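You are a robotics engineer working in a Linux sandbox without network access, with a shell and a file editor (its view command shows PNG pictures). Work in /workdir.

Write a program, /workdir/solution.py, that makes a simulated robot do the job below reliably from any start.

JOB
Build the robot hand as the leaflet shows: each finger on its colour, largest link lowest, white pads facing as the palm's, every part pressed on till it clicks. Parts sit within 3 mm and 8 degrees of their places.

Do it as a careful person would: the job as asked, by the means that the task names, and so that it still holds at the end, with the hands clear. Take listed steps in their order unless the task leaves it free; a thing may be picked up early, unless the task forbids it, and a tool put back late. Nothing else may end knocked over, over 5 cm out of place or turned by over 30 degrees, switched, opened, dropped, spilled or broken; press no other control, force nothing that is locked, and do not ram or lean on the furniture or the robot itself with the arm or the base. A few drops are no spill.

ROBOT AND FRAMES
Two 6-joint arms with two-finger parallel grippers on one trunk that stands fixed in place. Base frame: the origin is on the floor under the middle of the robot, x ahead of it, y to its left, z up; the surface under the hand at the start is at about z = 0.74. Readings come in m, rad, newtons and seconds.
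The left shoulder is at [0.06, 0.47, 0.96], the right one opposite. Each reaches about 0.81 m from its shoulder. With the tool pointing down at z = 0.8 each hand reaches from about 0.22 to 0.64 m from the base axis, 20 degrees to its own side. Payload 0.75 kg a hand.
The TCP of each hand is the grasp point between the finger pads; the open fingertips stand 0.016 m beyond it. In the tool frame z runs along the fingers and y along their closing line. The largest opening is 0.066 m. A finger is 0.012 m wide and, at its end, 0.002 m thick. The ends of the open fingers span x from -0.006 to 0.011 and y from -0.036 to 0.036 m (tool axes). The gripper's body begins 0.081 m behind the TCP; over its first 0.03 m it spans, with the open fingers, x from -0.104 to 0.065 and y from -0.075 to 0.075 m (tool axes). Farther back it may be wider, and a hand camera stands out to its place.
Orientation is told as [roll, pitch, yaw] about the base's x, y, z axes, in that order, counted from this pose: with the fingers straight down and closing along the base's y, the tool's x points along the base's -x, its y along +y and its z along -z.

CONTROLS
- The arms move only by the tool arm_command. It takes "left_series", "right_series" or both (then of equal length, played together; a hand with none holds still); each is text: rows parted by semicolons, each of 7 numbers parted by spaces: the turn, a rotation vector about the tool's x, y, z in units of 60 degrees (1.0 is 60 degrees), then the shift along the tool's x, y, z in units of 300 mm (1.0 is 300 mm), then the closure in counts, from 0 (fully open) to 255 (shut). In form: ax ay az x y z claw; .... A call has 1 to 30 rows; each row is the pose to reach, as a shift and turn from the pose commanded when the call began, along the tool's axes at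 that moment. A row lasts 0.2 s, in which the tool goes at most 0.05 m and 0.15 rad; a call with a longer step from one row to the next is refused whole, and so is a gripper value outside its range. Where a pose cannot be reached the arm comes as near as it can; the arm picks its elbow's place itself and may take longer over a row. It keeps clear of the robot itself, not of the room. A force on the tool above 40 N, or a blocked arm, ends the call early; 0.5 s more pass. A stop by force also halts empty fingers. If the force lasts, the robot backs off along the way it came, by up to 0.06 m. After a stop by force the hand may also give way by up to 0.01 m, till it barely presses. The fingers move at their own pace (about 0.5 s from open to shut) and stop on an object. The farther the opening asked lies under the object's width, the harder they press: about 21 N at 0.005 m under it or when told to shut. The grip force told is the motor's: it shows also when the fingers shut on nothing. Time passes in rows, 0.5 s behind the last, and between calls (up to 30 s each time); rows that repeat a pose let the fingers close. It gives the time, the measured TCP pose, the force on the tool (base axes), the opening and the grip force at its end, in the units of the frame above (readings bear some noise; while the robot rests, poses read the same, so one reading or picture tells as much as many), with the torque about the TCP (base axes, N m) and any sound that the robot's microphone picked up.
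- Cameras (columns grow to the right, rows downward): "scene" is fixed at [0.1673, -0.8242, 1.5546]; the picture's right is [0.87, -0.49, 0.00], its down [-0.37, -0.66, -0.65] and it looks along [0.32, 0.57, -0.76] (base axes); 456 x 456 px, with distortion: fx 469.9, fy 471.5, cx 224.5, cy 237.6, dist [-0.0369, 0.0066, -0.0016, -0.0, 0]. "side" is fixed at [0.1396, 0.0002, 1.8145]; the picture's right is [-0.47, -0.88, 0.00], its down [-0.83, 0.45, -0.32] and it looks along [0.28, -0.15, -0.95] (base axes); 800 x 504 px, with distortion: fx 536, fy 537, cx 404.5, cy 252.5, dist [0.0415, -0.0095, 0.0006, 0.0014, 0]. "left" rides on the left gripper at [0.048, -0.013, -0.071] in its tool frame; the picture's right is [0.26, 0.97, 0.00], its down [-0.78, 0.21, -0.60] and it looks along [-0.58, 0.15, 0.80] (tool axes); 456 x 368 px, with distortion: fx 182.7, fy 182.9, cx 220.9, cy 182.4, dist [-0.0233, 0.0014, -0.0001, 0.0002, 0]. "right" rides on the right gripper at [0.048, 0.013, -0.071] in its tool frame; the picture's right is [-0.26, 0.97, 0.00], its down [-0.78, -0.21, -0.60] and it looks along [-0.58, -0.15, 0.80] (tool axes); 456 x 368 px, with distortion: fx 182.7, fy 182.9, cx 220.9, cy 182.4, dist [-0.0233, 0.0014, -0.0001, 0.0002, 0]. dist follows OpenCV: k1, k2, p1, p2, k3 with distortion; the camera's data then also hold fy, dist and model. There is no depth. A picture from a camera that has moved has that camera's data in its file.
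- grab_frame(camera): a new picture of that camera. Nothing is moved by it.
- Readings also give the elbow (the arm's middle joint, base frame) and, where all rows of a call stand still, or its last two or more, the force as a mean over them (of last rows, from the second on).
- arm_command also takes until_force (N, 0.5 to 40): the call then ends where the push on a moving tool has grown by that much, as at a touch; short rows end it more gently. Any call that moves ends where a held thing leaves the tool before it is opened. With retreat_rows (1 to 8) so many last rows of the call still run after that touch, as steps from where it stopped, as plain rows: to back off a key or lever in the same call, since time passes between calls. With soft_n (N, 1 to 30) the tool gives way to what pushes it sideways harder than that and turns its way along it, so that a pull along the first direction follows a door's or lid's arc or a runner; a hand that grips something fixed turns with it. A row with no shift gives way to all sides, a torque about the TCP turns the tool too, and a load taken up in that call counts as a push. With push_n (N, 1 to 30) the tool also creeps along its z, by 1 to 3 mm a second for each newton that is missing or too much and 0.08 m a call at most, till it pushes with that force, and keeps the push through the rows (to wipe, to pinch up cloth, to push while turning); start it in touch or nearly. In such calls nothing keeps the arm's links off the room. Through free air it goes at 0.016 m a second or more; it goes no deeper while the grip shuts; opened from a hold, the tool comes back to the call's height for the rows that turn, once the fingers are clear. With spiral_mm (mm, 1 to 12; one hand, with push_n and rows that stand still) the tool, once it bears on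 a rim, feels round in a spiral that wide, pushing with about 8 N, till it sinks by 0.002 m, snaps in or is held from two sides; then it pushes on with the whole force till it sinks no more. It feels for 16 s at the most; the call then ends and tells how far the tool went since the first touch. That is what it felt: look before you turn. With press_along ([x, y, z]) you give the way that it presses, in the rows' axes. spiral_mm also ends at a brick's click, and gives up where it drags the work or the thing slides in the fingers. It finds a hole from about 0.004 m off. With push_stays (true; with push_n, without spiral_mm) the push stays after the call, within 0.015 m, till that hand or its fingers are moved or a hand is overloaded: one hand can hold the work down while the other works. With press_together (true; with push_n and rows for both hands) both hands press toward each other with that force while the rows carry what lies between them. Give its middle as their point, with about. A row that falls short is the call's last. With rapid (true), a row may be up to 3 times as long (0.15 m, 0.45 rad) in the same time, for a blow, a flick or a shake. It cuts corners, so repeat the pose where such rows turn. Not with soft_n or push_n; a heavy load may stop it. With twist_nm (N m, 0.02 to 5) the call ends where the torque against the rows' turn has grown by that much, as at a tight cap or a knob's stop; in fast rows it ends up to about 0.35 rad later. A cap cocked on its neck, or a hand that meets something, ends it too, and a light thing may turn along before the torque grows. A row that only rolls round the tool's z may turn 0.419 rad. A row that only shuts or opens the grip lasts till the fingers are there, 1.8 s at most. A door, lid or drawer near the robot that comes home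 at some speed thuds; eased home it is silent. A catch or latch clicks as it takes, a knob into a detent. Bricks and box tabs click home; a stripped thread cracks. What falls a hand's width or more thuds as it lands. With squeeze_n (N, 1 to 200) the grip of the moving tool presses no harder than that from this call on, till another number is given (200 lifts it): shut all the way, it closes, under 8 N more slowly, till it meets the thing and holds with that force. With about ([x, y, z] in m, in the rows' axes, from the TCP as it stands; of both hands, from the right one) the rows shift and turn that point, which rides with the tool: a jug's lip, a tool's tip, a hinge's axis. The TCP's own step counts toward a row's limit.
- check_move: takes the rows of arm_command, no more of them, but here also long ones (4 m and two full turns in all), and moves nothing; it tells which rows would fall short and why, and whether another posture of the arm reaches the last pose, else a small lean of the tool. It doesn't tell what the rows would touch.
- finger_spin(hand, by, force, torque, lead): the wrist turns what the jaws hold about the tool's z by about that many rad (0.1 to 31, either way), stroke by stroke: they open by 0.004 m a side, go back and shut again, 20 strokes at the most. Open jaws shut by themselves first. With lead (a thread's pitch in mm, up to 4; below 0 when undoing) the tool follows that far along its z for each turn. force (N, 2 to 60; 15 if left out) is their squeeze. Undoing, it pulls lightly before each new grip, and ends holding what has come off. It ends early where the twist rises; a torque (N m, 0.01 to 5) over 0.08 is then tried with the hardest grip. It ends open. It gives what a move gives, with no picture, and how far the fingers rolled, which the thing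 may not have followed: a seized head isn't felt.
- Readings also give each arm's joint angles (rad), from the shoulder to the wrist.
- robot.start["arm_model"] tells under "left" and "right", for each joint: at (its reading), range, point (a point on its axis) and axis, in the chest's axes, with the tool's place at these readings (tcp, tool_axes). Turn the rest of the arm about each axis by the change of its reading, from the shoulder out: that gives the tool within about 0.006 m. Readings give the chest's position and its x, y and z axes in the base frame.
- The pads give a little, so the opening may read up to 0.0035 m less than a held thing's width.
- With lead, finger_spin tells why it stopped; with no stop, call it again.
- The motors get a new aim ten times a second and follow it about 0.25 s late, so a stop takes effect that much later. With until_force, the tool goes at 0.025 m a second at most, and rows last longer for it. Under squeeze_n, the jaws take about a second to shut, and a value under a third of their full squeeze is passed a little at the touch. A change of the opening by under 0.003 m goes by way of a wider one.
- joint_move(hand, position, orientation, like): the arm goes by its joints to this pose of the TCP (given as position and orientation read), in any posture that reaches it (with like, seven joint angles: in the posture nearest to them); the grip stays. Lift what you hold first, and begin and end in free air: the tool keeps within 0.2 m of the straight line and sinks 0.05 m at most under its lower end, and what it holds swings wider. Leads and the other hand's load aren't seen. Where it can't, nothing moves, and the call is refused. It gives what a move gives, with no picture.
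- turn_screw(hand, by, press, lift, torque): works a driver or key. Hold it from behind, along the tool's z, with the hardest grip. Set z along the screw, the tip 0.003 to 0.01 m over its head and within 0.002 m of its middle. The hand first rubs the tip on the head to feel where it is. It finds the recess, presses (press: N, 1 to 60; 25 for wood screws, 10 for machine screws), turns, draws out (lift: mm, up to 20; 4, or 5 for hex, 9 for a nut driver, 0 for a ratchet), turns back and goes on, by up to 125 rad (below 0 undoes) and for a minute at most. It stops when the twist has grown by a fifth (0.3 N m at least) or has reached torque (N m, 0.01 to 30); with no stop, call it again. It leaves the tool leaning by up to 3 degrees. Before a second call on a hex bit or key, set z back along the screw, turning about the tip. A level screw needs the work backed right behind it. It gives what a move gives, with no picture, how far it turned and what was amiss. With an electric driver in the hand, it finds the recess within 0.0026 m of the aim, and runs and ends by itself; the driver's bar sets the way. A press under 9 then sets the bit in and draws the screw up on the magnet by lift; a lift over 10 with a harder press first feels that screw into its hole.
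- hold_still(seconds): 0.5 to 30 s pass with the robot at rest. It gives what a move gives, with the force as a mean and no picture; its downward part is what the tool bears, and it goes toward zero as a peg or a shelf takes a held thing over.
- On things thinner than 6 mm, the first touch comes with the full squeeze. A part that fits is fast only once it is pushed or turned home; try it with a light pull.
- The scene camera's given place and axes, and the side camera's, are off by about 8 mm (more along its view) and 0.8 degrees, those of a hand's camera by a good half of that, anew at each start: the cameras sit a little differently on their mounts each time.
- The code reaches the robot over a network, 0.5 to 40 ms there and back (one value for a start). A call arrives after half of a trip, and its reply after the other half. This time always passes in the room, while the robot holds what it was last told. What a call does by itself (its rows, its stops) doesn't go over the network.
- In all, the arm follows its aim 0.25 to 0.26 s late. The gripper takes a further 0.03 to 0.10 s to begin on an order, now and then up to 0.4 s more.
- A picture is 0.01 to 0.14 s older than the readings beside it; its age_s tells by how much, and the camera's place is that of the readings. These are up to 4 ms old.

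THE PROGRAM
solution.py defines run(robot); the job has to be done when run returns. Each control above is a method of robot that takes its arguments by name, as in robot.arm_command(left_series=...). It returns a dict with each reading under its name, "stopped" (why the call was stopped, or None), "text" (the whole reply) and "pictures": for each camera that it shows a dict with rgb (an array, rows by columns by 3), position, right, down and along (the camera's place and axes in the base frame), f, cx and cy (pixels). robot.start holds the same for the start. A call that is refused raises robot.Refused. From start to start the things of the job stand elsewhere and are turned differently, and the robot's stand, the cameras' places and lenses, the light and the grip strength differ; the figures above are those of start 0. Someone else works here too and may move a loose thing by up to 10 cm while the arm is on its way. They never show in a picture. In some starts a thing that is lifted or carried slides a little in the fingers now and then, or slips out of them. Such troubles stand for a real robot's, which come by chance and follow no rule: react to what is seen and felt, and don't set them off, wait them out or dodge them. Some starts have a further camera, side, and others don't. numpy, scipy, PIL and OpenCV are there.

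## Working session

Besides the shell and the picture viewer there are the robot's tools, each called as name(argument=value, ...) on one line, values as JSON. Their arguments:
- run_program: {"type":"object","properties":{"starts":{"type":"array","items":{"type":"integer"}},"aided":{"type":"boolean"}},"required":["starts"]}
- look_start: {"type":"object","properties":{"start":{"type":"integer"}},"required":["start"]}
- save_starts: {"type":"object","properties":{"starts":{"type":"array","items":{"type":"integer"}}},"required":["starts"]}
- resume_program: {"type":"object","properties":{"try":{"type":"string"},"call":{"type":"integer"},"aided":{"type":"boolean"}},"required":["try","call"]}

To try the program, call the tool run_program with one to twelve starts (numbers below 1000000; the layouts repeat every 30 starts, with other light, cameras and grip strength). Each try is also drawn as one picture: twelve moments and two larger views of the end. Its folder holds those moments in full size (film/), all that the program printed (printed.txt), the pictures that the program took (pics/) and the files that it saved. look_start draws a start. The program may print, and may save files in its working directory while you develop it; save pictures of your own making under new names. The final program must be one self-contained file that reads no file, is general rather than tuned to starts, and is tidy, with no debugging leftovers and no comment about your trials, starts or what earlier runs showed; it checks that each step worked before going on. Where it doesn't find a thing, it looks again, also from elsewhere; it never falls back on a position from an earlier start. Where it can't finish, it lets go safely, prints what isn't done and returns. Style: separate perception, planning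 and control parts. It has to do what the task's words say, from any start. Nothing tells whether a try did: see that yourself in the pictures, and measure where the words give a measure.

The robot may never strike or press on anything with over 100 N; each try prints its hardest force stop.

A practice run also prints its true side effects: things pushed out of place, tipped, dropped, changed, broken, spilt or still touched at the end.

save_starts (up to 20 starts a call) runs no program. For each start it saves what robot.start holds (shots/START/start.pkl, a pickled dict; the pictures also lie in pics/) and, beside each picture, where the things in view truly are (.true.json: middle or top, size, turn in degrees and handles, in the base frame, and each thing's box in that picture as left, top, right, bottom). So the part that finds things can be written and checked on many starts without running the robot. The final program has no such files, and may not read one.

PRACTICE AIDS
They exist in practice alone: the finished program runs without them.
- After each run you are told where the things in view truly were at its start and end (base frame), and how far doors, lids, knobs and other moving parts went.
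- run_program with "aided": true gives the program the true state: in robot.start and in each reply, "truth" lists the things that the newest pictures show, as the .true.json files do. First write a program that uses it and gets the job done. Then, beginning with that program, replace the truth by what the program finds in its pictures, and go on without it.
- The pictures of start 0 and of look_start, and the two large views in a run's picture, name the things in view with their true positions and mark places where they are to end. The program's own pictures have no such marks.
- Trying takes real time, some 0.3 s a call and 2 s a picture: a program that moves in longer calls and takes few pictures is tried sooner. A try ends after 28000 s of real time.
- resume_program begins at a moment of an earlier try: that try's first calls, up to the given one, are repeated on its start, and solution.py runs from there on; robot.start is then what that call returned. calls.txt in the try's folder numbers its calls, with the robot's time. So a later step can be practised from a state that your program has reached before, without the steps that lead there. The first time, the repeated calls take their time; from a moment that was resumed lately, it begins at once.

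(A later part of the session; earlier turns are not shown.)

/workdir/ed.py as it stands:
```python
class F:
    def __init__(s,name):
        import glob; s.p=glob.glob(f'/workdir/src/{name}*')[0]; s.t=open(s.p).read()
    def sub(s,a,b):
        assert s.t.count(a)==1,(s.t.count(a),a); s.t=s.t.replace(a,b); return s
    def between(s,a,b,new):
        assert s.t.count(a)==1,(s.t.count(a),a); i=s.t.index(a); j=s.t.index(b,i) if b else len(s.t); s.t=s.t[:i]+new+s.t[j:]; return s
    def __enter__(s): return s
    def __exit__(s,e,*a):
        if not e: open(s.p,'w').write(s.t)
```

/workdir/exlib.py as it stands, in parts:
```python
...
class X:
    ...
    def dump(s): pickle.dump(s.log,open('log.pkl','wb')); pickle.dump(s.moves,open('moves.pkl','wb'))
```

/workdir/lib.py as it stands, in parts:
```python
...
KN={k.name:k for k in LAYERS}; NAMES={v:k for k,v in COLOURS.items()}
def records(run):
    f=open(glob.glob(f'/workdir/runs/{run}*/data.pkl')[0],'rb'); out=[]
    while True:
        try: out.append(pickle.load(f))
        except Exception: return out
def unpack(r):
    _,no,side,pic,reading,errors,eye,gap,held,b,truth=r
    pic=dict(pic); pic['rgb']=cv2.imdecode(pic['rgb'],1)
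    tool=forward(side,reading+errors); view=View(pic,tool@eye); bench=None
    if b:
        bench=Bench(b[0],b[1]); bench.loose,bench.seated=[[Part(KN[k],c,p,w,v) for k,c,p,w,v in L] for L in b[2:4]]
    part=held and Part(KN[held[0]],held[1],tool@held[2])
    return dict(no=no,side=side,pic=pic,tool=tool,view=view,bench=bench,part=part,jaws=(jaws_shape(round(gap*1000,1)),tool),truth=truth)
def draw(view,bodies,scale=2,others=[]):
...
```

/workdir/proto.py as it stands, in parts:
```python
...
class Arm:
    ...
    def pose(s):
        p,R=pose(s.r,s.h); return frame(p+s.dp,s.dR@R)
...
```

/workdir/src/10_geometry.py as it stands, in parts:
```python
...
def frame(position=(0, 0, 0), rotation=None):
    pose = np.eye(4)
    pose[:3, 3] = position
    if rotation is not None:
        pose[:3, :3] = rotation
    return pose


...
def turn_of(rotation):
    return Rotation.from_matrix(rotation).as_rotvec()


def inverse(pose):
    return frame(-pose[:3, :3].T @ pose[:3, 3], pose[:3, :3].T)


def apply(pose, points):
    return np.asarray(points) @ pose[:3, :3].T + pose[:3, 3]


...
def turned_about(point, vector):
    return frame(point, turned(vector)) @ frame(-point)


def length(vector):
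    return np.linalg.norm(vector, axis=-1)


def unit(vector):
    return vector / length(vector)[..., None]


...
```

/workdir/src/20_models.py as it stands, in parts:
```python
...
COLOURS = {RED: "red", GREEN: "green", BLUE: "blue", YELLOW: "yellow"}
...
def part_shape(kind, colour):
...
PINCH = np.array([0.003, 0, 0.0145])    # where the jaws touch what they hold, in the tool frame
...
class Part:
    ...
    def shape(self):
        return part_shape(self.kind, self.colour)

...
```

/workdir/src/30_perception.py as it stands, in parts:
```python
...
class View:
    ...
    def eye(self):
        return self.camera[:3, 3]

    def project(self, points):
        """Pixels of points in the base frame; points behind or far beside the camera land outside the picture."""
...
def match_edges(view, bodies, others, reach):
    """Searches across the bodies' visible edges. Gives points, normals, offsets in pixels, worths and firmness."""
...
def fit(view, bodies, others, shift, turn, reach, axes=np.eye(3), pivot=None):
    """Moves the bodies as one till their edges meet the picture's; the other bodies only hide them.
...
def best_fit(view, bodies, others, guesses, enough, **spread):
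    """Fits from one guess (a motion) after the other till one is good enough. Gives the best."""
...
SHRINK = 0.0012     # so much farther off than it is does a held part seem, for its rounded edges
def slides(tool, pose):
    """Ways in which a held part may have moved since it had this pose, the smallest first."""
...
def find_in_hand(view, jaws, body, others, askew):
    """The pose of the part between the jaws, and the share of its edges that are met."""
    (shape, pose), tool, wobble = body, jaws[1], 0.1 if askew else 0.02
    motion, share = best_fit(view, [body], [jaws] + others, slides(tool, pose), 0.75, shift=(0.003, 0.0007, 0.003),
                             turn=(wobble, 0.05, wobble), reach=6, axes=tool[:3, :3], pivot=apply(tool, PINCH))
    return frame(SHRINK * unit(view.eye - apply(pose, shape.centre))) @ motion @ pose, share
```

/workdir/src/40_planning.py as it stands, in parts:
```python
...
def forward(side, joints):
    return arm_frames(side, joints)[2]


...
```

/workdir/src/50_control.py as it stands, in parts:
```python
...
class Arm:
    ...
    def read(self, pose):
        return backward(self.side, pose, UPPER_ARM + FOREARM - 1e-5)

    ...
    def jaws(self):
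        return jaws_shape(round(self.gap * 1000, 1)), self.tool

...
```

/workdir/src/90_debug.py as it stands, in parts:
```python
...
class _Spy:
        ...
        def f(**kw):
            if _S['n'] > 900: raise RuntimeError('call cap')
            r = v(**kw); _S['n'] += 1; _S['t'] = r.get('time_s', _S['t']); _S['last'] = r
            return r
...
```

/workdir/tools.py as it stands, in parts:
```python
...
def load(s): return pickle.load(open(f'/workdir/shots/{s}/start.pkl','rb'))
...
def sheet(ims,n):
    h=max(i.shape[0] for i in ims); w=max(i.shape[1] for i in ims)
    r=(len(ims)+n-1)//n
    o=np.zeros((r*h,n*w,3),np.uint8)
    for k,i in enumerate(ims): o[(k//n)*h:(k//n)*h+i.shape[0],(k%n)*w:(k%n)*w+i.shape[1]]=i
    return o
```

View /workdir/runs/018_start2/film.png

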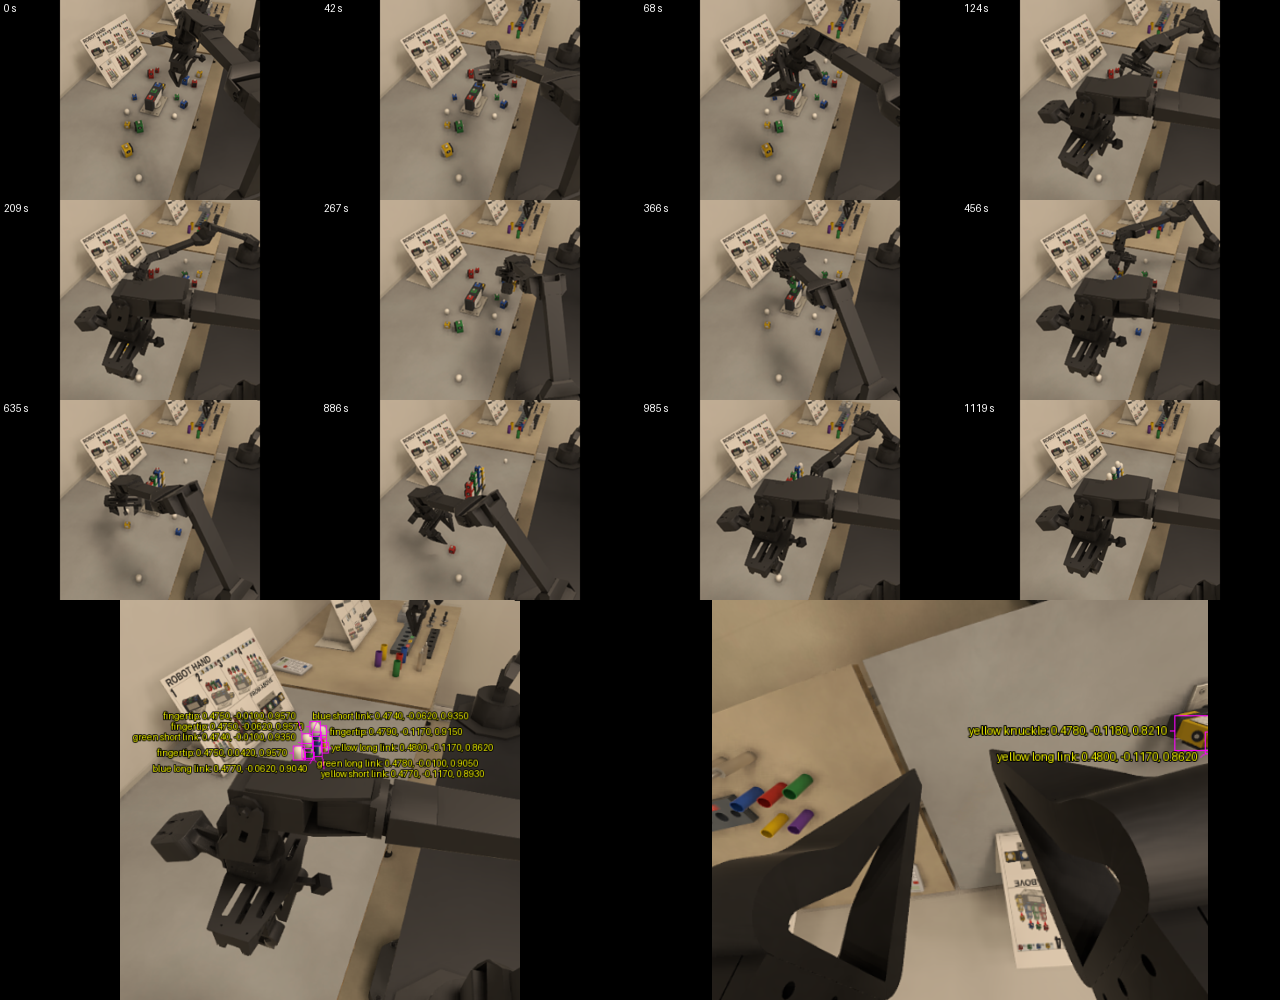

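```bash
cd /workdir && show(){ awk -v a=$2 -v b=$3 '$2>=a && $2<=b' runs/$1/log.txt | awk '{ $1=""; $3=""; print }' | cut -c1-150; }; show 018_start2 432 460; echo; show 018_start3 533 570; echo; show 018_start1 644 700; cat lib.py | head -60; cat t30.py
```

```text
 432.6  p42 examine yellow long link [ 0. -191.5 -101.9 -224.4] [ 0. -68.3 -27. -62. ] [98.2 57.3 89. 63.6]
 432.6  p42 STEP yellow long link right final cost -0.2 face -180 tilt -0 h 21 [ 306.8 -347.3 762.6] upright [ 0. -90. -77. -90.]
 437.2  p42 grip [-0.8 1. -1.1] [ 0.3 0. -0.1] F [0.9 0.1 1.6]
 443.8  p43 assembly 0.89 [ 0.2 -0.3 -1. ] [0.1 0. 0.1]
 443.8  p43 in hand 0.87 [ 0.2 -0.3 -0. ] [-0.2 0.3 0.1] gap 32.9
 443.8  p43 support 0.92 [-0. -0. -0.2] [ 0.1 -0.1 0.1]
 453.5  p43 above [-0.1 0.3 16.2] [ 0.1 0.1 -0. ] F [0.9 0.9 1.7]
 454.6  p43 on peg [0.6 0.8 7. ] [ 0.3 -0.2 -0.1] F [0.5 1. 4.8]
 455.9  p43 press 7 False [0.2 1. 4.7] [ 0.3 -0.2 -0.1] F [-2.8 -2.2 7.9]
 457.2  p43 reply ['heard: snap']
 457.2  p43 press 11 True [-0.2 0.2 -0.6] [ 0.2 -0.3 0.1] F [ 2.5 1. 11.3]
 458.6  p43 flatten [-0.1 0.2 -0.7] [ 0.2 -0.3 0.1] F [ 2.2 3.5 13.9]

 534.0  p52 examine green long link [ 0. -144.5 -25.6 -129.9] [ 0. -49.1 -0.6 -46.1] [100. 47.5 90.2 48.3]
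 534.0  p52 STEP green long link right final cost 1.3 face -90 tilt 30 h 27 [ 376.6 -243.3 762.7] upright [ 0. -90. -26.2 -90. ]
 539.4  p52 grip [ 0.1 -0.1 -0.1] [ 0. -0.1 0.2] F [-3.8 -0.5 1.9]
 552.6  p53 assembly 0.93 [ 0.4 0.7 -0.1] [-0.5 -0.3 -0.4]
 552.6  p53 in hand 0.76 [ 0.4 0. -1.6] [ 0. -0.3 -0.2] gap 26.9
 552.6  p53 support 0.45 [ 4. -0.6 0. ] [-0. 0. 0.]
 559.9  p53 above [ 0.2 -0.5 15. ] [0. 0.1 0.2] F [0.5 1.5 1.2]
 561.0  p53 on peg [ 0.8 -0.5 8.2] [ 0.1 -0.4 0.1] F [-0.6 -0.5 4.1]
 562.4  p53 press 7 False [ 0.7 -0.3 5.4] [-0.1 -0.5 0.1] F [1.1 1.3 8.9]
 563.7  p53 reply ['heard: snap']
 563.7  p53 press 11 True [-0.1 0. 0.5] [-0.2 -0.4 0.4] F [ 0.1 1.5 12. ]
 565.1  p53 flatten [-0. -0.1 0.1] [-0.3 -0.6 0.3] F [-0.9 -2.6 14.4]

 644.6  p50 examine blue short link [ 0. -117.4 -77.2 -96. ] [ 0. -11.3 -1.2 -18.2] [91.1 75.5 91.5 67.2]
 644.6  p50 STEP blue short link right final cost -0.2 face 0 tilt 15 h 14 [ 324.2 -112.2 757.7] upright [ 0. -61.3 -51.2 -68.2]
 648.9  p50 grip [ 0.2 -1.2 0. ] [-0.2 -0.2 -0.2] F [-0.8 -0.3 1.1]
 660.5  p51 assembly 0.69 [ 0.5 -0.3 -0.7] [-0.1 0. 0.3]
 660.5  p51 in hand 0.85 [ 1.1 -0.2 -2.5] [ -0. -14. -0.2] gap 22.8
 660.5  p51 support 0.73 [-0.6 0. 0. ] [0.1 0.1 0. ]
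 660.5  p51 replanned (True, np.float64(0.4484854613281172))
 665.4  p52 assembly 0.63 [ 0.7 0.3 -0.7] [-0.4 0.1 0.4]
 665.4  p52 in hand 0.82 [ 0.4 0.1 -0.4] [-0.1 0.2 -0.3] gap 22.8
 665.4  p52 support 0.30 [ 4. -0.2 -0. ] [-0. 0. -0.]
 670.6  p52 above [-0.5 0.4 15.6] [ 0.1 0. -0.1] F [ 1. -0.2 1.2]
 671.7  p52 on peg [ 1.3 2.6 14.8] [ 0.9 -0.5 -0.4] F [ 0.1 -1. 12.9]
 673.1  p52 press 7 False [ 2.8 3.5 15.1] [ 1.5 -0.9 -0.3] F [-0.6 -0.2 5.1]
 674.2  p53 assembly 0.65 [ 0.6 0.2 -0.5] [-0.4 0.2 0.4]
 674.2  p53 in hand 0.83 [ 0.1 0. -0.1] [-0.1 0.3 0. ] gap 22.8
 674.2  p53 support 0.38 [-0.7 3.5 -0. ] [-0. 0.2 0. ]
 674.2  p53 retry 4.00 [ 1.5 -0.5 4. ]
 680.3  p53 above [-0.7 0.7 13.3] [-0. 0.3 0.2] F [0.7 0.1 1.5]
 681.5  p53 on peg [ 0.9 2. 11.1] [ 0.6 0.1 -0.2] F [-0.5 -0.8 5.3]
 682.8  p53 press 7 False [ 2.1 2.4 10.8] [ 1.1 -0.3 -0.6] F [ 1.7 1.3 13. ]
 684.1  p54 assembly 0.64 [ 0.5 0.1 -0.6] [-0.4 0.1 0.4]
 684.1  p54 in hand 0.82 [0.1 0.1 0. ] [-0.1 0.4 -0. ] gap 22.8
 684.1  p54 support 0.12 [ 4. -0.2 -0. ] [-0. 0. -0.]
 684.1  p54 retry 4.00 [-1. -1.5 4. ]
 690.4  p54 above [-0.5 -0.6 14.5] [-0.1 0.5 0. ] F [0. 0. 1.]
 691.7  p54 on peg [ 1.1 0.8 10.4] [ 0.7 -0.1 -0.3] F [ 2.4 -1.8 11.5]
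 693.5  p54 press 7 False [ 5.4 -1.4 10.6] [ 1.2 -0.6 -0.9] F [-1.5 0.4 4.2]
 694.6  p55 assembly 0.66 [ 0.5 -0. -0.4] [-0.3 0.2 0.4]
 694.6  p55 in hand 0.71 [ 0.1 0.1 -0. ] [-0.1 0.6 0. ] gap 22.8
 694.6  p55 support 0.54 [ 1. 3.3 -0. ] [-0. -0. 0.]
 694.6  p55 retry 4.00 [0.5 0.5 4. ]
import glob,os,pickle
def note(*a): pass
note_picture=note_move=note_goal=note_state=note_step=note_bench=note_in_hand=note_calibration=note
for _f in sorted(glob.glob('/workdir/src/[0-8]*.py')): exec(compile(open(_f).read(),_f,'exec'))
KN={k.name:k for k in LAYERS}; NAMES={v:k for k,v in COLOURS.items()}
def records(run):
    f=open(glob.glob(f'/workdir/runs/{run}*/data.pkl')[0],'rb'); out=[]
    while True:
        try: out.append(pickle.load(f))
        except Exception: return out
def unpack(r):
    _,no,side,pic,reading,errors,eye,gap,held,b,truth=r
    pic=dict(pic); pic['rgb']=cv2.imdecode(pic['rgb'],1)
    tool=forward(side,reading+errors); view=View(pic,tool@eye); bench=None
    if b:
        bench=Bench(b[0],b[1]); bench.loose,bench.seated=[[Part(KN[k],c,p,w,v) for k,c,p,w,v in L] for L in b[2:4]]
    part=held and Part(KN[held[0]],held[1],tool@held[2])
    return dict(no=no,side=side,pic=pic,tool=tool,view=view,bench=bench,part=part,jaws=(jaws_shape(round(gap*1000,1)),tool),truth=truth)
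def draw(view,bodies,scale=2,others=[]):
    img=cv2.resize(np.clip(view.image*150,0,255).astype(np.uint8)[...,::-1].copy(),None,fx=scale,fy=scale,interpolation=cv2.INTER_CUBIC)
    for shape,pose in bodies:
        pts,_=outline(view,shape,pose); s=pts-view.eye
        pts=pts[cast(list(bodies)+others,view.eye,unit(s))[0]>length(s)-3e-4]
        for u,v in (view.project(pts)+0.5)*scale-0.5:
            if 0<=u<img.shape[1]-1 and 0<=v<img.shape[0]-1: img[int(round(v)),int(round(u))]=(255,0,255)
    return img
from lib import *
import sys
R=records(sys.argv[1]); last={}
for r in R:
    if r[0]=='pic' and r[-1]:
        for t in r[-1]:
            if t['centre'][2]>.8 and not (r[8] and r[8][0] in t['name'] and COLOURS.get(r[8][1],'fi') in t['name']):
                v=(tuple(t['centre']),t['yaw'],t['tilt'],tuple(t['foot_top_z']))
                if last.get(t['name'])!=v: print(r[1],t['name'],v)
                last[t['name']]=v
```

```bash
cd /workdir && export OMP_NUM_THREADS=1; python t30.py 018_start2 | grep -E "yellow|finger" | cut -c1-150; python t30.py 018_start3 | grep -E "green" | cut -c1-150;  python t30.py 018_start1 | grep -E "blue|red" | cut -c1-150; cat show.py; python show.py 018_start1 49 51 52 55
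```

```text
34 yellow knuckle ((0.477, -0.118, 0.821), -90.0, 1, (0.792, 0.85))
44 yellow knuckle ((0.477, -0.118, 0.821), -90.0, 0, (0.792, 0.849))
44 yellow long link ((0.477, -0.118, 0.862), -90.0, 0, (0.838, 0.885))
59 yellow long link ((0.477, -0.118, 0.861), -90.0, 0, (0.838, 0.885))
59 yellow short link ((0.474, -0.118, 0.892), -90.0, 0, (0.874, 0.91))
79 yellow knuckle ((0.478, -0.118, 0.821), -90.0, 1, (0.792, 0.85))
79 yellow long link ((0.478, -0.117, 0.862), -89.0, 2, (0.838, 0.886))
79 yellow short link ((0.474, -0.116, 0.892), -90.0, 2, (0.874, 0.911))
80 fingertip ((0.479, -0.117, 0.915), -7.0, 1, (0.899, 0.93))
80 yellow knuckle ((0.478, -0.118, 0.821), -90.0, 2, (0.792, 0.85))
80 yellow long link ((0.48, -0.117, 0.862), -90.0, 2, (0.838, 0.886))
80 yellow short link ((0.477, -0.117, 0.893), -90.0, 2, (0.874, 0.911))
82 fingertip ((0.475, -0.062, 0.957), 84.0, 0, (0.942, 0.972))
82 fingertip ((0.479, -0.117, 0.915), -7.0, 1, (0.899, 0.93))
84 fingertip ((0.475, -0.062, 0.957), 84.0, 0, (0.942, 0.972))
84 fingertip ((0.479, -0.117, 0.915), -7.0, 1, (0.899, 0.93))
84 fingertip ((0.475, -0.01, 0.957), 14.0, 0, (0.942, 0.972))
85 fingertip ((0.475, -0.062, 0.957), 84.0, 0, (0.942, 0.972))
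85 fingertip ((0.479, -0.117, 0.915), -7.0, 1, (0.899, 0.93))
85 fingertip ((0.475, -0.01, 0.957), 14.0, 0, (0.942, 0.972))
42 green knuckle ((0.478, -0.011, 0.864), -90.0, 1, (0.835, 0.893))
54 green knuckle ((0.478, -0.01, 0.864), -90.0, 0, (0.835, 0.892))
54 green long link ((0.478, -0.01, 0.905), -90.0, 0, (0.881, 0.928))
64 green short link ((0.474, -0.01, 0.935), -91.0, 1, (0.917, 0.954))
79 green knuckle ((0.478, -0.01, 0.864), -90.0, 2, (0.835, 0.893))
79 green long link ((0.48, -0.01, 0.905), -90.0, 2, (0.881, 0.929))
79 green short link ((0.477, -0.01, 0.935), -91.0, 2, (0.917, 0.954))
32 blue knuckle ((0.478, -0.112, 0.864), -90.0, 1, (0.835, 0.892))
36 red knuckle ((0.478, -0.008, 0.864), -90.0, 1, (0.835, 0.893))
40 blue knuckle ((0.477, -0.112, 0.863), -90.0, 0, (0.835, 0.892))
40 blue long link ((0.477, -0.112, 0.905), -90.0, 0, (0.881, 0.928))
45 red knuckle ((0.477, -0.008, 0.864), -90.0, 0, (0.835, 0.892))
45 red long link ((0.478, -0.009, 0.905), -90.0, 1, (0.881, 0.928))
53 blue knuckle ((0.478, -0.112, 0.864), -90.0, 0, (0.835, 0.892))
53 blue long link ((0.478, -0.112, 0.905), -90.0, 0, (0.881, 0.928))
55 blue knuckle ((0.478, -0.112, 0.864), -90.0, 1, (0.835, 0.893))
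55 blue long link ((0.479, -0.112, 0.905), -90.0, 1, (0.881, 0.929))
57 blue knuckle ((0.478, -0.112, 0.864), -90.0, 2, (0.835, 0.893))
57 blue long link ((0.48, -0.112, 0.905), -90.0, 2, (0.881, 0.929))
63 blue long link ((0.48, -0.111, 0.905), -90.0, 2, (0.881, 0.929))
63 blue short link ((0.476, -0.111, 0.936), -90.0, 1, (0.918, 0.954))
67 red knuckle ((0.478, -0.008, 0.864), -90.0, 0, (0.835, 0.892))
67 red long link ((0.478, -0.008, 0.905), -90.0, 0, (0.881, 0.928))
68 red knuckle ((0.478, -0.008, 0.864), -90.0, 1, (0.835, 0.892))
68 red long link ((0.478, -0.008, 0.905), -90.0, 1, (0.881, 0.928))
69 red knuckle ((0.478, -0.008, 0.864), -90.0, 0, (0.835, 0.892))
71 red long link ((0.478, -0.008, 0.905), -90.0, 0, (0.881, 0.928))
72 red knuckle ((0.477, -0.008, 0.864), -90.0, 0, (0.835, 0.892))
72 red long link ((0.477, -0.008, 0.905), -90.0, 0, (0.881, 0.928))
72 red short link ((0.474, -0.009, 0.935), -90.0, 2, (0.917, 0.954))
76 blue knuckle ((0.478, -0.112, 0.864), -90.0, 1, (0.835, 0.893))
76 blue long link ((0.478, -0.111, 0.905), -90.0, 1, (0.881, 0.929))
76 blue short link ((0.475, -0.11, 0.935), -89.0, 1, (0.917, 0.954))
# show.py RUN pic... : pictures with the believed bodies drawn in
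from lib import *
import sys, tools
ims=[]; want=list(map(int,sys.argv[2:]))
for r in records(sys.argv[1]):
    if r[0]=='pic' and r[1] in want:
        d=unpack(r); b=d['bench']
        bodies=(b.assembly+[p.body for p in b.loose] if b else [])+([d['part'].body] if d['part'] else [])
        im=draw(d['view'],bodies,1.4,[d['jaws']]); cv2.putText(im,'%d %s'%(r[1],r[2]),(5,20),0,0.7,(0,255,255),2); ims.append(im)
cv2.imwrite('/tmp/s.png',tools.sheet(ims,2))
```

View /tmp/s.png

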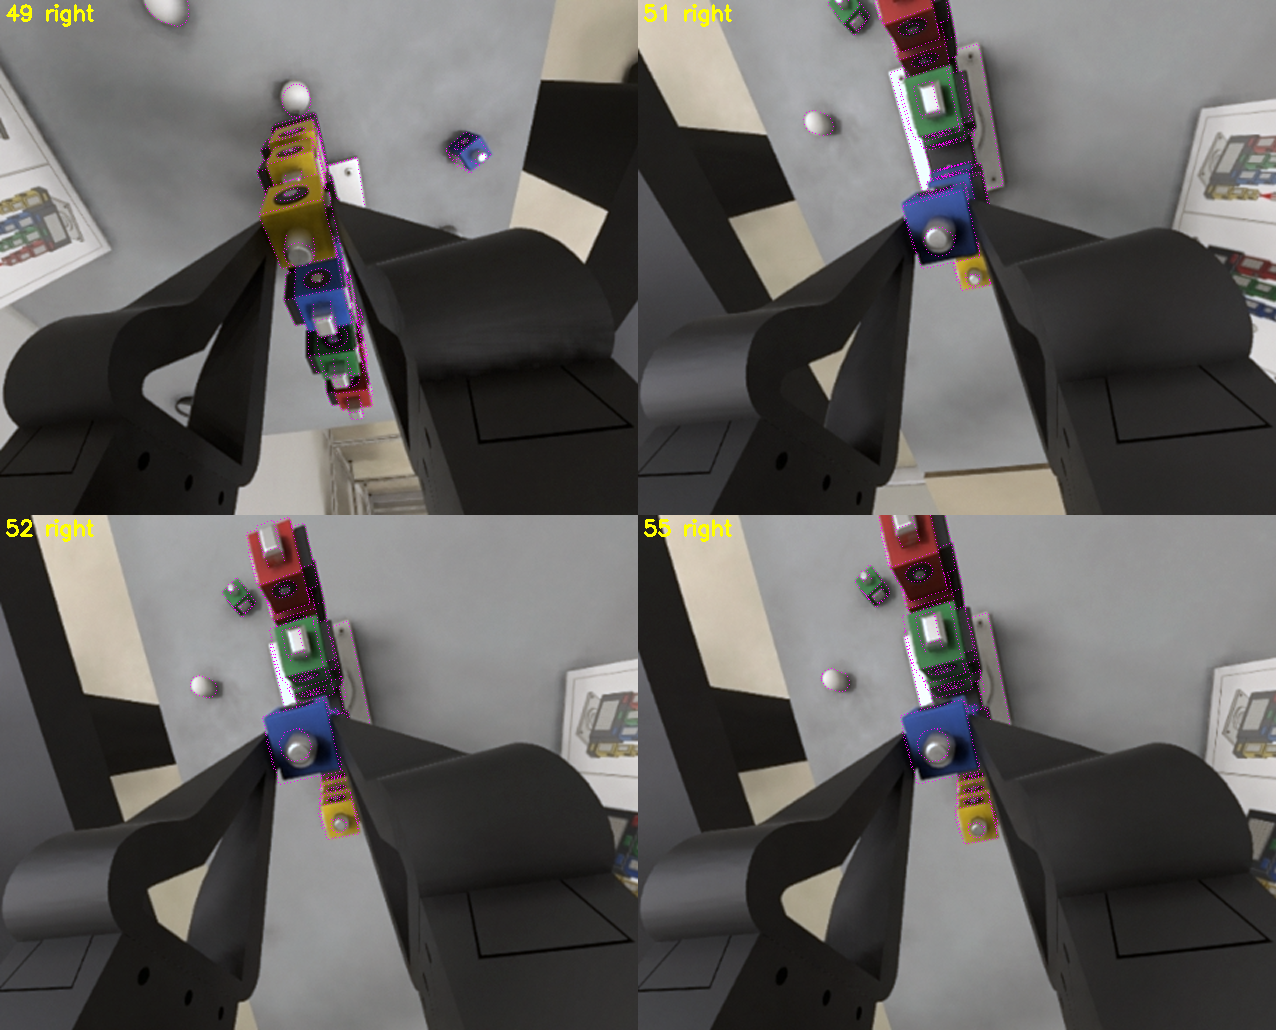

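```bash
cd /workdir && export OMP_NUM_THREADS=1; cat > t55.py <<'E'
# held part: truth tilt at each in-hand picture, next to the logged fit
from lib import *
import sys,re
for run in sys.argv[1:]:
    log=open(glob.glob(f'runs/{run}*/log.txt')[0]).read().split('\n')
    fits={int(l.split()[3][1:]):l.split('in hand')[1] for l in log if ' in hand ' in l}
    for r in records(run):
        if r[0]=='pic' and r[8] and r[1] in fits:
            nums=list(map(float,re.findall(r'-?\d+\.?\d*',fits[r[1]])))
            tool=forward(r[2],r[4]+r[5]); pose=tool@r[8][2]; c=apply(pose,part_shape(KN[r[8][0]],r[8][1]).centre)
            T=[t for t in r[-1] if r[8][0] in t['name'] and COLOURS.get(r[8][1],'fi') in t['name']]
            if not T: continue
            t=min(T,key=lambda t:length(np.array(t['centre'])-c))
            if length(np.array(nums[1:4]))>2.5 or length(np.array(nums[4:7]))>3 or t['tilt']>3 or nums[0]<0.6:
                print(run[-7:],r[1],t['name'],'true tilt',t['tilt'],'believed before %.0f'%np.degrees(np.arccos(pose[2,2])),'fit',fits[r[1]][:60],'tooltilt %.0f'%np.degrees(np.arctan2(*(inverse(r[8][2])[2,[0,2]]*[1,-1]))))
E
python t55.py 018_start0 018_start1 018_start2 018_start3
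```

```text
_start0 39 blue long link true tilt 2 believed before 2 fit  0.65 [-0.2  0.4 -2.7] [ 0.7  1.6 -0.1] gap 27.4 tooltilt -14
_start1 25 fingertip true tilt 6 believed before 0 fit  0.96 [ 0.8 -0.1 -1. ] [-5.6 -0.5  1.7] gap 23.2 tooltilt -22
_start1 39 blue long link true tilt 0 believed before 0 fit  0.81 [ 0.6  0.4 -3. ] [ 0.1  0.  -0. ] gap 26.8 tooltilt 15
_start1 51 blue short link true tilt 0 believed before 0 fit  0.85 [ 1.1 -0.2 -2.5] [ -0.  -14.   -0.2] gap 22.8 tooltilt 15
_start1 52 blue short link true tilt 14 believed before 0 fit  0.82 [ 0.4  0.1 -0.4] [-0.1  0.2 -0.3] gap 22.8 tooltilt 29
_start1 53 blue short link true tilt 14 believed before 0 fit  0.83 [ 0.1  0.  -0.1] [-0.1  0.3  0. ] gap 22.8 tooltilt 29
_start1 54 blue short link true tilt 14 believed before 1 fit  0.82 [0.1 0.1 0. ] [-0.1  0.4 -0. ] gap 22.8 tooltilt 29
_start1 55 blue short link true tilt 13 believed before 0 fit  0.71 [ 0.1  0.1 -0. ] [-0.1  0.6  0. ] gap 22.8 tooltilt 28
_start1 56 blue short link true tilt 12 believed before 0 fit  0.81 [-0.1  0.   0.2] [ 0.1  0.7 -0.3] gap 22.8 tooltilt 28
_start1 57 blue short link true tilt 12 believed before 0 fit  0.83 [ 0.4  0.1 -0.6] [-0.3  0.2  0.2] gap 22.8 tooltilt 27
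_start1 58 blue short link true tilt 12 believed before 0 fit  0.88 [-0.3 -0.1  0. ] [-0.1  0.3  0.2] gap 22.8 tooltilt 27
_start1 59 blue short link true tilt 12 believed before 1 fit  0.74 [0.2 0.  0.2] [0.  0.5 0. ] gap 22.8 tooltilt 27
_start1 60 blue short link true tilt 11 believed before 0 fit  0.79 [-0.2 -0.1  0.5] [-1.1  0.9 -0.8] gap 22.8 tooltilt 26
_start2 27 blue short link true tilt 10 believed before 0 fit  0.84 [-0.8 -0.4 -2.2] [-15.8   2.9  -5.6] gap 23.5 tooltilt -33
_start2 28 blue short link true tilt 1 believed before 0 fit  0.85 [-0.   0.2 -0.5] [-0.1  3.6 -0.2] gap 23.5 tooltilt -34
_start2 30 yellow knuckle true tilt 1 believed before 0 fit  0.98 [-6.8 -0.4 13.2] [ 0.5  1.3 -0.1] gap 34.0 tooltilt 30
_start2 37 green knuckle true tilt 2 believed before 1 fit  0.93 [ 1.3 -0.3 -5.2] [0.3 0.7 0.3] gap 37.8 tooltilt -30
_start2 65 red short link true tilt 2 believed before 0 fit  0.86 [ 1.6 -0.2  0.2] [ 0.5 11.7 -0.6] gap 22.7 tooltilt -41
_start2 66 red short link true tilt 12 believed before 1 fit  0.85 [ 0.1 -0.1 -0.2] [ 1.  -1.2 -0.3] gap 22.7 tooltilt -53
_start2 68 red short link true tilt 0 believed before 0 fit  0.75 [ 0.2 -0.4 -5.7] [ 0.6  2.5 -0.2] gap 23.3 tooltilt -31
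_start2 69 red short link true tilt 2 believed before 0 fit  0.85 [ 0.4 -0.2 -1.3] [-0.1  3.1  0.2] gap 23.3 tooltilt -33
_start2 71 red short link true tilt 0 believed before 0 fit  0.76 [ 2.5 -0.3 -4.5] [0.4 0.4 0.2] gap 22.7 tooltilt -30
_start2 72 red short link true tilt 0 believed before 0 fit  0.74 [-0.2 -0.2  0.6] [ 0.6 10.7  0.2] gap 22.7 tooltilt -31
_start2 73 red short link true tilt 11 believed before 0 fit  0.81 [ 0.3 -0.1 -0.9] [ 0.6 -2.7 -0. ] gap 22.7 tooltilt -41
_start3 33 yellow knuckle true tilt 1 believed before 0 fit  0.99 [ 0.6 -0.2 -2.5] [ 0.  -0.9  0. ] gap 34.4 tooltilt -0
_start3 47 blue long link true tilt 1 believed before 0 fit  0.91 [ 1.2  0.3 -3.4] [-0.   0.5 -0.1] gap 27.2 tooltilt -15
_start3 50 blue long link true tilt 1 believed before 0 fit  0.80 [ 1.2  0.3 -3.2] [ 0.4  0.1 -0. ] gap 26.9 tooltilt 15
_start3 81 fingertip true tilt 18 believed before 0 fit  0.85 [-1. -0. -0.] [ 0.2 15.6 -0. ] gap 23.2 tooltilt -30
```

```bash
cd /workdir && export OMP_NUM_THREADS=1; cat > zoom.py <<'E'
# zoom.py RUN:pic ... : the held part, raw and with the believed and the fitted outline
from lib import *
import sys, tools
ims=[]
for a in sys.argv[1:]:
    run,no=a.split(':')
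    for r in records(run):
        if r[0]=='pic' and r[1]==int(no):
            d=unpack(r); v=d['view']; p=d['part']
            pose,share=find_in_hand(v,d['jaws'],p.body,d['bench'].assembly,False)
            u=(v.project(p.centre)*4).astype(int)
            for bodies in ([],[p.body],[(p.shape,pose)]):
                im=draw(v,bodies,4,[d['jaws']])[max(u[1]-160,0):u[1]+160,u[0]-160:u[0]+160].copy()
                cv2.putText(im,'%s %.2f'%(a[-9:],share),(5,20),0,0.6,(0,255,255),2); ims.append(im)
cv2.imwrite('/tmp/s.png',tools.sheet(ims,3))
E
python zoom.py 018_start1:51 018_start2:65 018_start2:72 018_start2:68
```

```text
(no output)
```

View /tmp/s.png

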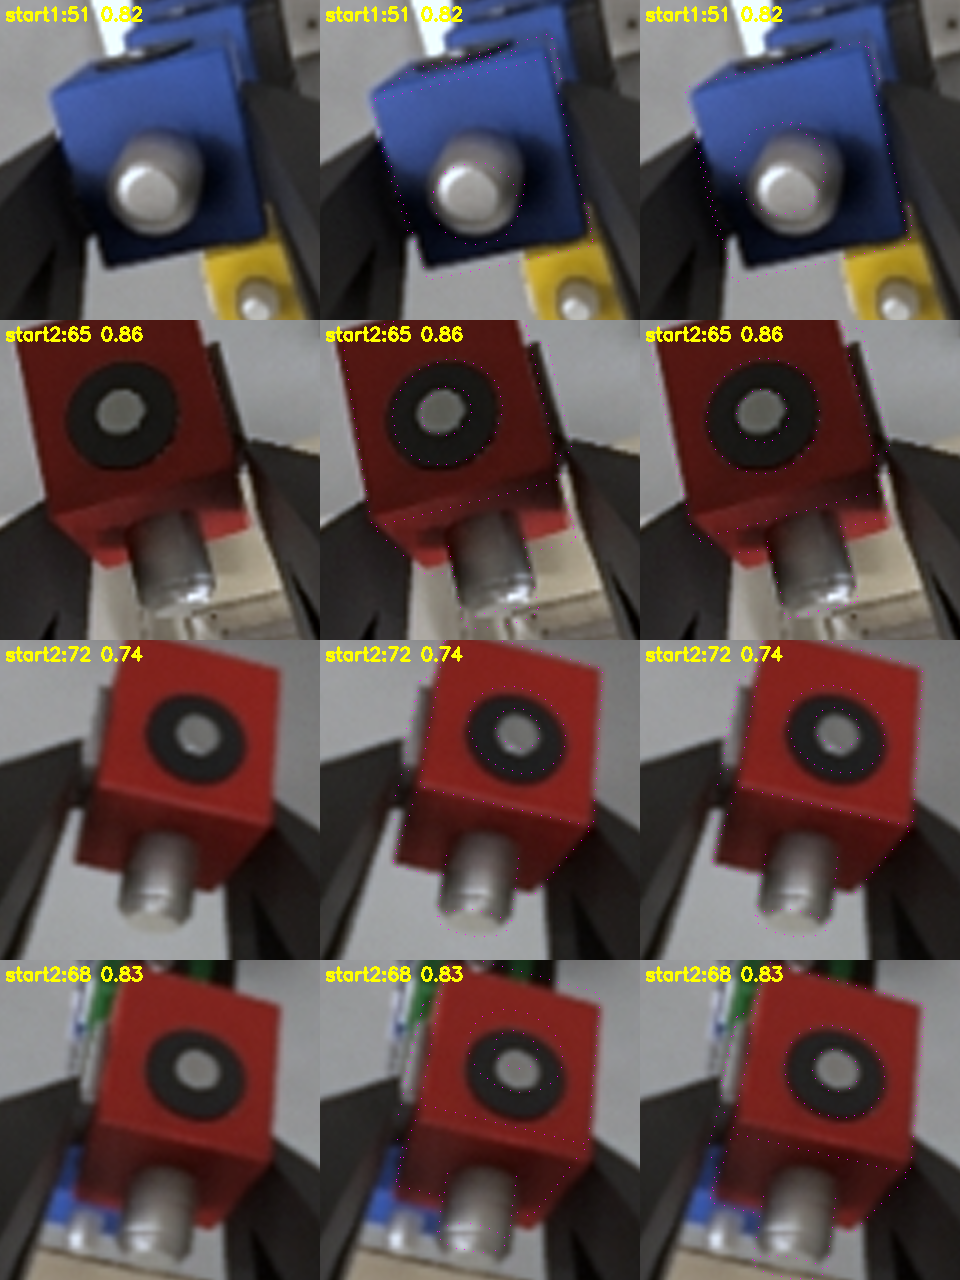

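```bash
cd /workdir && export OMP_NUM_THREADS=1; ls runs | tr '\n' ' '; cat > mkhand.py <<'E'
# collects in-hand pictures with the truth's tilt
from lib import *
import sys
out=[]
for d in sorted(glob.glob('runs/01[1-9]*')+glob.glob('runs/0[2-9]*')):
    run=d[5:]
    if not os.path.exists(d+'/data.pkl'): continue
    for r in records(run):
        if r[0]=='pic' and len(r)==11 and r[8] and r[-1] and r[9]:
            tool=forward(r[2],r[4]+r[5]); pose=tool@r[8][2]; c=apply(pose,part_shape(KN[r[8][0]],r[8][1]).centre)
            T=[t for t in r[-1] if r[8][0] in t['name'] and COLOURS.get(r[8][1],'fi') in t['name']]
            if not T: continue
            t=min(T,key=lambda t:length(np.array(t['centre'])-c))
            if length(np.array(t['centre'])-c)>0.03: continue
            out.append((run,r,t,np.degrees(np.arccos(pose[2,2]))))
pickle.dump(out,open('hand.pkl','wb'))
print(len(out),collections.Counter((o[1][8][0],o[2]['tilt']<=2 and o[3]<2) for o in out))
E
python mkhand.py
```

```text
003_start0 004_start0 005_start0 006_start0 007_start0 007_start1 007_start2 008_start0 008_start18 008_start3 008_start6 008_start9 009_start18 010_start0 011_start0 012_start0 013_start0 014_start0 015_start0 016_start0 016_start1 016_start2 016_start3 017_start1 018_start0 018_start1 018_start2 018_start3 394 Counter({('short link', False): 165, ('short link', np.True_): 78, ('knuckle', np.True_): 71, ('long link', np.True_): 52, ('fingertip', np.True_): 26, ('fingertip', False): 2})
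```

```bash
cd /workdir && export OMP_NUM_THREADS=1; cat > t56.py <<'E'
from lib import *
import sys, lib
H=[h for h in pickle.load(open('hand.pkl','rb')) if h[2]['tilt']<=1 and h[3]<1.5 and h[0][:3] in('015','016','018')]
seenk=set(); D=[]
for run,r,t,b in H:
    tt=round(np.degrees(np.arctan2(*(inverse(r[8][2])[2,[0,2]]*[1,-1])))/8)
    k=(run,r[8][0],r[8][1],tt,r[2])
    if k in seenk or r[8][0]!=sys.argv[1]: continue
    seenk.add(k); D.append((run,unpack(r),tt*8))
for run,d,tt in D:
    v=d['view']; p=d['part']; tool=d['tool']; oth=[d['jaws']]+d['bench'].assembly
    kw=dict(shift=(0.003,0.0007,0.003),reach=6,axes=tool[:3,:3],pivot=apply(tool,PINCH))
    m,s=best_fit(v,[p.body],oth,[frame(Z*z) for z in (0,-.005,.005,-.012)],0.8,turn=(.02,.01,.02),**kw); base=m@p.pose
    line='%s %3d tilt%4d base %.2f |'%(run[-10:],d['no'],tt,s)
    for sw in (-0.25,0,0.25):
        g=turned_about(apply(tool,PINCH),sw*tool[:3,1])@base
        m,s=fit(v,[(p.shape,g)],oth,turn=(.02,.3,.02),**kw)
        line+=' %5.1f %.2f'%(np.degrees(turn_of((m@g)[:3,:3]@p.pose[:3,:3].T)@tool[:3,1]),s)
    print(line)
E
python t56.py "short link"
```

```text
016_start0  45 tilt   0 base 0.87 |  -1.4 0.91  -1.3 0.91   2.5 0.94
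016_start1  20 tilt -32 base 0.97 | -10.9 0.78  -0.1 0.98   4.2 0.90
016_start1  43 tilt   0 base 0.81 |   0.6 0.81   0.8 0.80   0.8 0.82
016_start1  45 tilt  16 base 0.78 |  -5.5 0.73   0.3 0.72   0.6 0.72
016_start1  47 tilt  40 base 0.91 |  -0.5 0.88  -0.3 0.89   6.4 0.93
016_start1  50 tilt  32 base 0.99 |  -4.6 0.98  -1.6 0.97   0.7 0.97
016_start2  53 tilt -16 base 0.94 | -15.9 0.69   0.3 0.93   6.6 0.88
016_start2  55 tilt -16 base 0.88 |  -7.8 0.74   0.1 0.90   5.5 0.82
016_start2  57 tilt  32 base 0.95 |  -5.6 0.90  -1.6 0.95  10.3 0.85
016_start2  59 tilt   0 base 0.92 |   0.8 0.95   0.9 0.96   0.9 0.96
016_start2  65 tilt -32 base 0.65 | -11.3 0.50   4.6 0.81   4.6 0.81
016_start2  67 tilt  32 base 0.91 |  -5.7 0.94  -3.3 0.98   8.4 0.92
016_start3  45 tilt   0 base 0.91 |   0.8 0.92   0.8 0.92   0.8 0.92
016_start3  47 tilt -16 base 0.78 |  -3.9 0.68  -0.6 0.80   6.3 0.85
016_start3  49 tilt -40 base 0.65 | -15.3 0.53   5.2 0.87  11.2 0.83
016_start3  53 tilt  40 base 0.87 |   1.0 0.89   1.1 0.89  12.6 0.37
016_start3  55 tilt  40 base 0.99 |  -3.5 0.89  -0.2 0.99   3.3 0.94
018_start0  49 tilt   0 base 0.79 |  -1.2 0.84  -0.1 0.79   2.3 0.88
018_start0  54 tilt -16 base 0.84 | -10.9 0.61   0.9 0.86   5.2 0.88
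018_start0  56 tilt -16 base 0.78 | -14.1 0.56  -0.2 0.76   8.0 0.73
018_start0  58 tilt   0 base 0.86 |  -0.7 0.81   0.6 0.86   0.7 0.86
018_start0  60 tilt   0 base 0.86 |  -0.5 0.85   1.1 0.91   1.2 0.92
018_start1  46 tilt  32 base 0.99 |  -9.8 0.51  -1.7 0.97  15.7 0.43
018_start1  49 tilt   0 base 0.93 |  -1.3 0.81   1.0 0.93   1.0 0.93
018_start1  51 tilt  16 base 0.85 |  -4.8 0.80   0.9 0.82   2.1 0.81
018_start1  62 tilt -16 base 0.96 | -14.6 0.66   0.2 0.96  11.9 0.81
018_start1  64 tilt  40 base 0.91 |   0.3 0.91   0.4 0.91   0.5 0.91
018_start1  66 tilt  32 base 0.95 |  -5.3 0.98  -0.9 0.99  -0.0 0.95
018_start2  28 tilt -32 base 0.82 |   4.0 0.85   4.1 0.84   4.1 0.84
018_start2  55 tilt -16 base 0.87 | -16.7 0.67   0.4 0.86   6.5 0.85
018_start2  58 tilt -16 base 0.93 |  -7.6 0.75   0.3 0.93   6.0 0.85
018_start2  63 tilt  32 base 0.87 |  -6.5 0.88  -2.5 0.88   8.4 0.85
018_start2  68 tilt -32 base 0.73 |  -8.2 0.57   5.8 0.91   5.9 0.91
018_start2  75 tilt  32 base 0.84 | -11.2 0.62  -1.1 0.80  13.6 0.62
018_start3  57 tilt   0 base 0.92 |   0.2 0.92   0.6 0.93   0.7 0.93
018_start3  59 tilt -16 base 0.84 |  -4.8 0.70   5.6 0.88   5.7 0.89
018_start3  61 tilt  32 base 0.78 |  -8.5 0.85   2.1 0.80  10.1 0.51
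018_start3  65 tilt  40 base 0.96 |  -3.2 0.91  -0.7 0.93   6.5 0.95
```

```bash
cd /workdir && export OMP_NUM_THREADS=1; cat > t57.py <<'E'
from lib import *
import sys, lib, time
H=[h for h in pickle.load(open('hand.pkl','rb')) if h[0][:3] in('015','016','018')]
seenk=collections.Counter(); res=[]; t0=time.time()
for run,r,t,b in H:
    tt=round(np.degrees(np.arctan2(*(inverse(r[8][2])[2,[0,2]]*[1,-1])))/8)
    k=(run,r[8][0],r[8][1],tt,r[2],t['tilt']//5)
    seenk[k]+=1
    if seenk[k]>1: continue
    d=unpack(r); p=d['part']
    askew=abs(r[8][2][1,2])>0.1 or (run,r[1]) in [('018_start2',27),('018_start1',25)]
    pose,share=find_in_hand(d['view'],d['jaws'],p.body,d['bench'].assembly,askew)
    tilt=np.degrees(np.arccos(min(pose[2,2],1))); res.append((abs(tilt-t['tilt']),share))
    if abs(tilt-t['tilt'])>4 or share<0.7 or t['tilt']>4: print(run,r[1],t['name'],'tool',tt*8,'true',t['tilt'],'before %.0f fit %.1f share %.2f'%(b,tilt,share),(1000*(pose-p.pose)[:3,3]).round(1))
res=np.array(res); print(len(res),'err pct',np.percentile(res[:,0],[50,90,97,100]).round(1),'share',np.percentile(res[:,1],[0,3,10,50]).round(2),'time',(time.time()-t0)/len(res))
E
cp -r src /tmp/src_018
python - <<'E'
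from ed import F
with F('30') as f:
    f.between('def slides(tool, pose):','    return frame(SHRINK','''def slides(tool, pose):
    """Ways in which a held part may have shifted since it had this pose, the smallest first."""
    pinch, (x, y, z) = apply(tool, PINCH), tool[:3, :3].T
    face = max([*pose[:3, :3].T, *-pose[:3, :3].T], key=lambda normal: normal @ y)
    squared = turned_about(pinch, np.cross(face, y))
    down = unit(y[2] * y - Z + 1e-6 * z)
    ways = sorted(itertools.product((0, 1, -1), (0, 1, -1, 2, 3)), key=length)
    return [np.eye(4)] + [frame(0.006 * (aside * np.cross(down, y) + sunk * down)) @ squared for aside, sunk in ways]


def find_in_hand(view, jaws, body, others, askew):
    """The pose of the part between the jaws, and the share of its edges that are met.

    A swing about the closing line shows but faintly, so it is believed only if it meets clearly more edges.
    """
    def fitted(guesses, swing):
        return best_fit(view, [body], [jaws] + others, guesses, 0.75, shift=(0.003, 0.0007, 0.003),
                        turn=(wobble, swing, wobble), reach=6, axes=tool[:3, :3], pivot=apply(tool, PINCH))

    (shape, pose), tool, wobble = body, jaws[1], 0.1 if askew else 0.02
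    motion, share = unswung, _ = fitted(slides(tool, pose), 0.03)
    for swing in (0, 0.25, -0.25, 0.5, -0.5):
        if share < 0.9:
            guess = turned_about(apply(unswung @ pose, shape.centre), swing * tool[:3, 1]) @ unswung
            swung, its_share = fitted([fitted([guess], 0.3)[0]], 0.3)
            if its_share > share + (0.1 if motion is unswung else 0.02):
                motion, share = swung, its_share
''')
E
tail -8 src/30_perception.py; python t57.py
```

```text
    motion, share = unswung, _ = fitted(slides(tool, pose), 0.03)
    for swing in (0, 0.25, -0.25, 0.5, -0.5):
        if share < 0.9:
            guess = turned_about(apply(unswung @ pose, shape.centre), swing * tool[:3, 1]) @ unswung
            swung, its_share = fitted([fitted([guess], 0.3)[0]], 0.3)
            if its_share > share + (0.1 if motion is unswung else 0.02):
                motion, share = swung, its_share
    return frame(SHRINK * unit(view.eye - apply(pose, shape.centre))) @ motion @ pose, share
016_start0 46 yellow short link tool 0 true 34 before 0 fit 32.6 share 0.90 [ 0.  -5.2  9.4]
016_start0 47 yellow short link tool 0 true 41 before 0 fit 34.0 share 0.89 [ 0.6 -6.5  8.9]
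016_start0 48 yellow short link tool 0 true 29 before 0 fit 0.4 share 0.31 [  0.3   7.8 -11.1]
016_start0 51 yellow short link tool 0 true 90 before 0 fit 0.3 share 0.74 [-0.3  1.  -0.7]
016_start0 57 yellow short link tool 16 true 90 before 0 fit 15.1 share 0.87 [ 0.3 -6.2 -1.6]
016_start0 66 yellow short link tool 0 true 95 before 0 fit 6.2 share 0.82 [1.  0.8 7.4]
016_start0 75 yellow short link tool -16 true 91 before 0 fit 0.3 share 0.69 [-0.   1.7 -0.8]
016_start0 101 yellow short link tool -16 true 89 before 0 fit 0.8 share 0.59 [0.6 2.2 1.9]
016_start0 107 yellow short link tool 16 true 89 before 0 fit 0.4 share 0.85 [-0.1 -0.5  1.5]
016_start0 159 yellow short link tool 32 true 90 before 0 fit 0.3 share 0.81 [-0.2  0.5 -0.3]
016_start0 163 yellow short link tool 32 true 89 before 0 fit 0.1 share 0.88 [-0.2  0.1  1.7]
016_start1 45 blue short link tool 16 true 0 before 0 fit 8.7 share 0.88 [-0.4 -3.4  2.8]
018_start0 39 blue long link tool -16 true 2 before 2 fit 1.0 share 0.64 [ 1.1 -0.   0.8]
018_start1 25 fingertip tool -24 true 6 before 0 fit 5.9 share 0.96 [-1.6 -0.2  0.7]
018_start1 51 blue short link tool 16 true 0 before 0 fit 13.6 share 0.91 [-0.2 -4.1  2.7]
018_start1 52 blue short link tool 32 true 14 before 0 fit 0.1 share 0.82 [0.2 0.2 0.6]
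018_start1 56 blue short link tool 24 true 12 before 0 fit 0.2 share 0.81 [ 0.   0.1 -0.2]
018_start2 27 blue short link tool -32 true 10 before 0 fit 9.1 share 0.78 [-1.1  5.6  0. ]
018_start2 65 red short link tool -40 true 2 before 0 fit 6.9 share 0.86 [ 0.4 -5.1  0.8]
018_start2 66 red short link tool -56 true 12 before 1 fit 1.2 share 0.86 [-0.1  0.3 -0. ]
018_start2 68 red short link tool -32 true 0 before 0 fit 5.7 share 0.91 [-0.6  5.4  5.4]
018_start2 73 red short link tool -40 true 11 before 0 fit 1.2 share 0.81 [0.  0.2 0. ]
018_start2 75 red short link tool 32 true 1 before 0 fit 7.8 share 0.96 [-4.9  0.4  1.7]
018_start3 81 fingertip tool -32 true 18 before 0 fit 19.0 share 0.92 [-1.9  3.3  1.2]
159 err pct [ 0.5  6.9 88.7 90.7] share [0.31 0.72 0.79 0.9 ] time 0.6046697418644743
```

```bash
cd /workdir && export OMP_NUM_THREADS=1; cat > zoom2.py <<'E'
# zoom2.py RUN:pic ... : the held part's top, large, with the fitted outline (no swing)
from lib import *
import sys, tools
ims=[]
for a in sys.argv[1:]:
    run,no=a.split(':')
    for r in records(run):
        if r[0]=='pic' and r[1]==int(no):
            d=unpack(r); v=d['view']; p=d['part']; tool=d['tool']
            kw=dict(shift=(0.003,0.0007,0.003),reach=6,axes=tool[:3,:3],pivot=apply(tool,PINCH))
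            m,s=best_fit(v,[p.body],[d['jaws']]+d['bench'].assembly,[frame(Z*z) for z in (0,-.005,.005,-.012)],0.8,turn=(.02,.01,.02),**kw); pose=m@p.pose
            S=5; u=(v.project(apply(pose,Z*(p.kind.height/1000)))*S).astype(int)
            im=cv2.resize(np.clip(v.image**0.8*170,0,255).astype(np.uint8)[...,::-1].copy(),None,fx=S,fy=S,interpolation=cv2.INTER_CUBIC)
            pts,nr,off,worth,firm=match_edges(v,[(p.shape,pose)],[d['jaws']]+d['bench'].assembly,2)
            for q,o,w,f in zip((v.project(pts)+.5)*S-.5,off,worth,firm):
                cv2.circle(im,tuple(q.round().astype(int).tolist()),1,(255,0,255) if w==0 else (0,255,0) if f>.5 and abs(o)<1 else (0,255,255),-1)
            im=cv2.copyMakeBorder(im,300,300,300,300,0)[u[1]+300-230:u[1]+300+190,u[0]+300-210:u[0]+300+210].copy()
            cv2.putText(im,'%s %.2f'%(a[-9:],s),(5,20),0,0.6,(0,255,255),2); ims.append(im)
cv2.imwrite('/tmp/s.png',tools.sheet(ims,3))
E
python zoom2.py 018_start1:51 018_start2:72 018_start2:75 018_start0:49 018_start1:64 018_start1:39 018_start1:33 018_start0:39 018_start1:31
```

```text
(no output)
```

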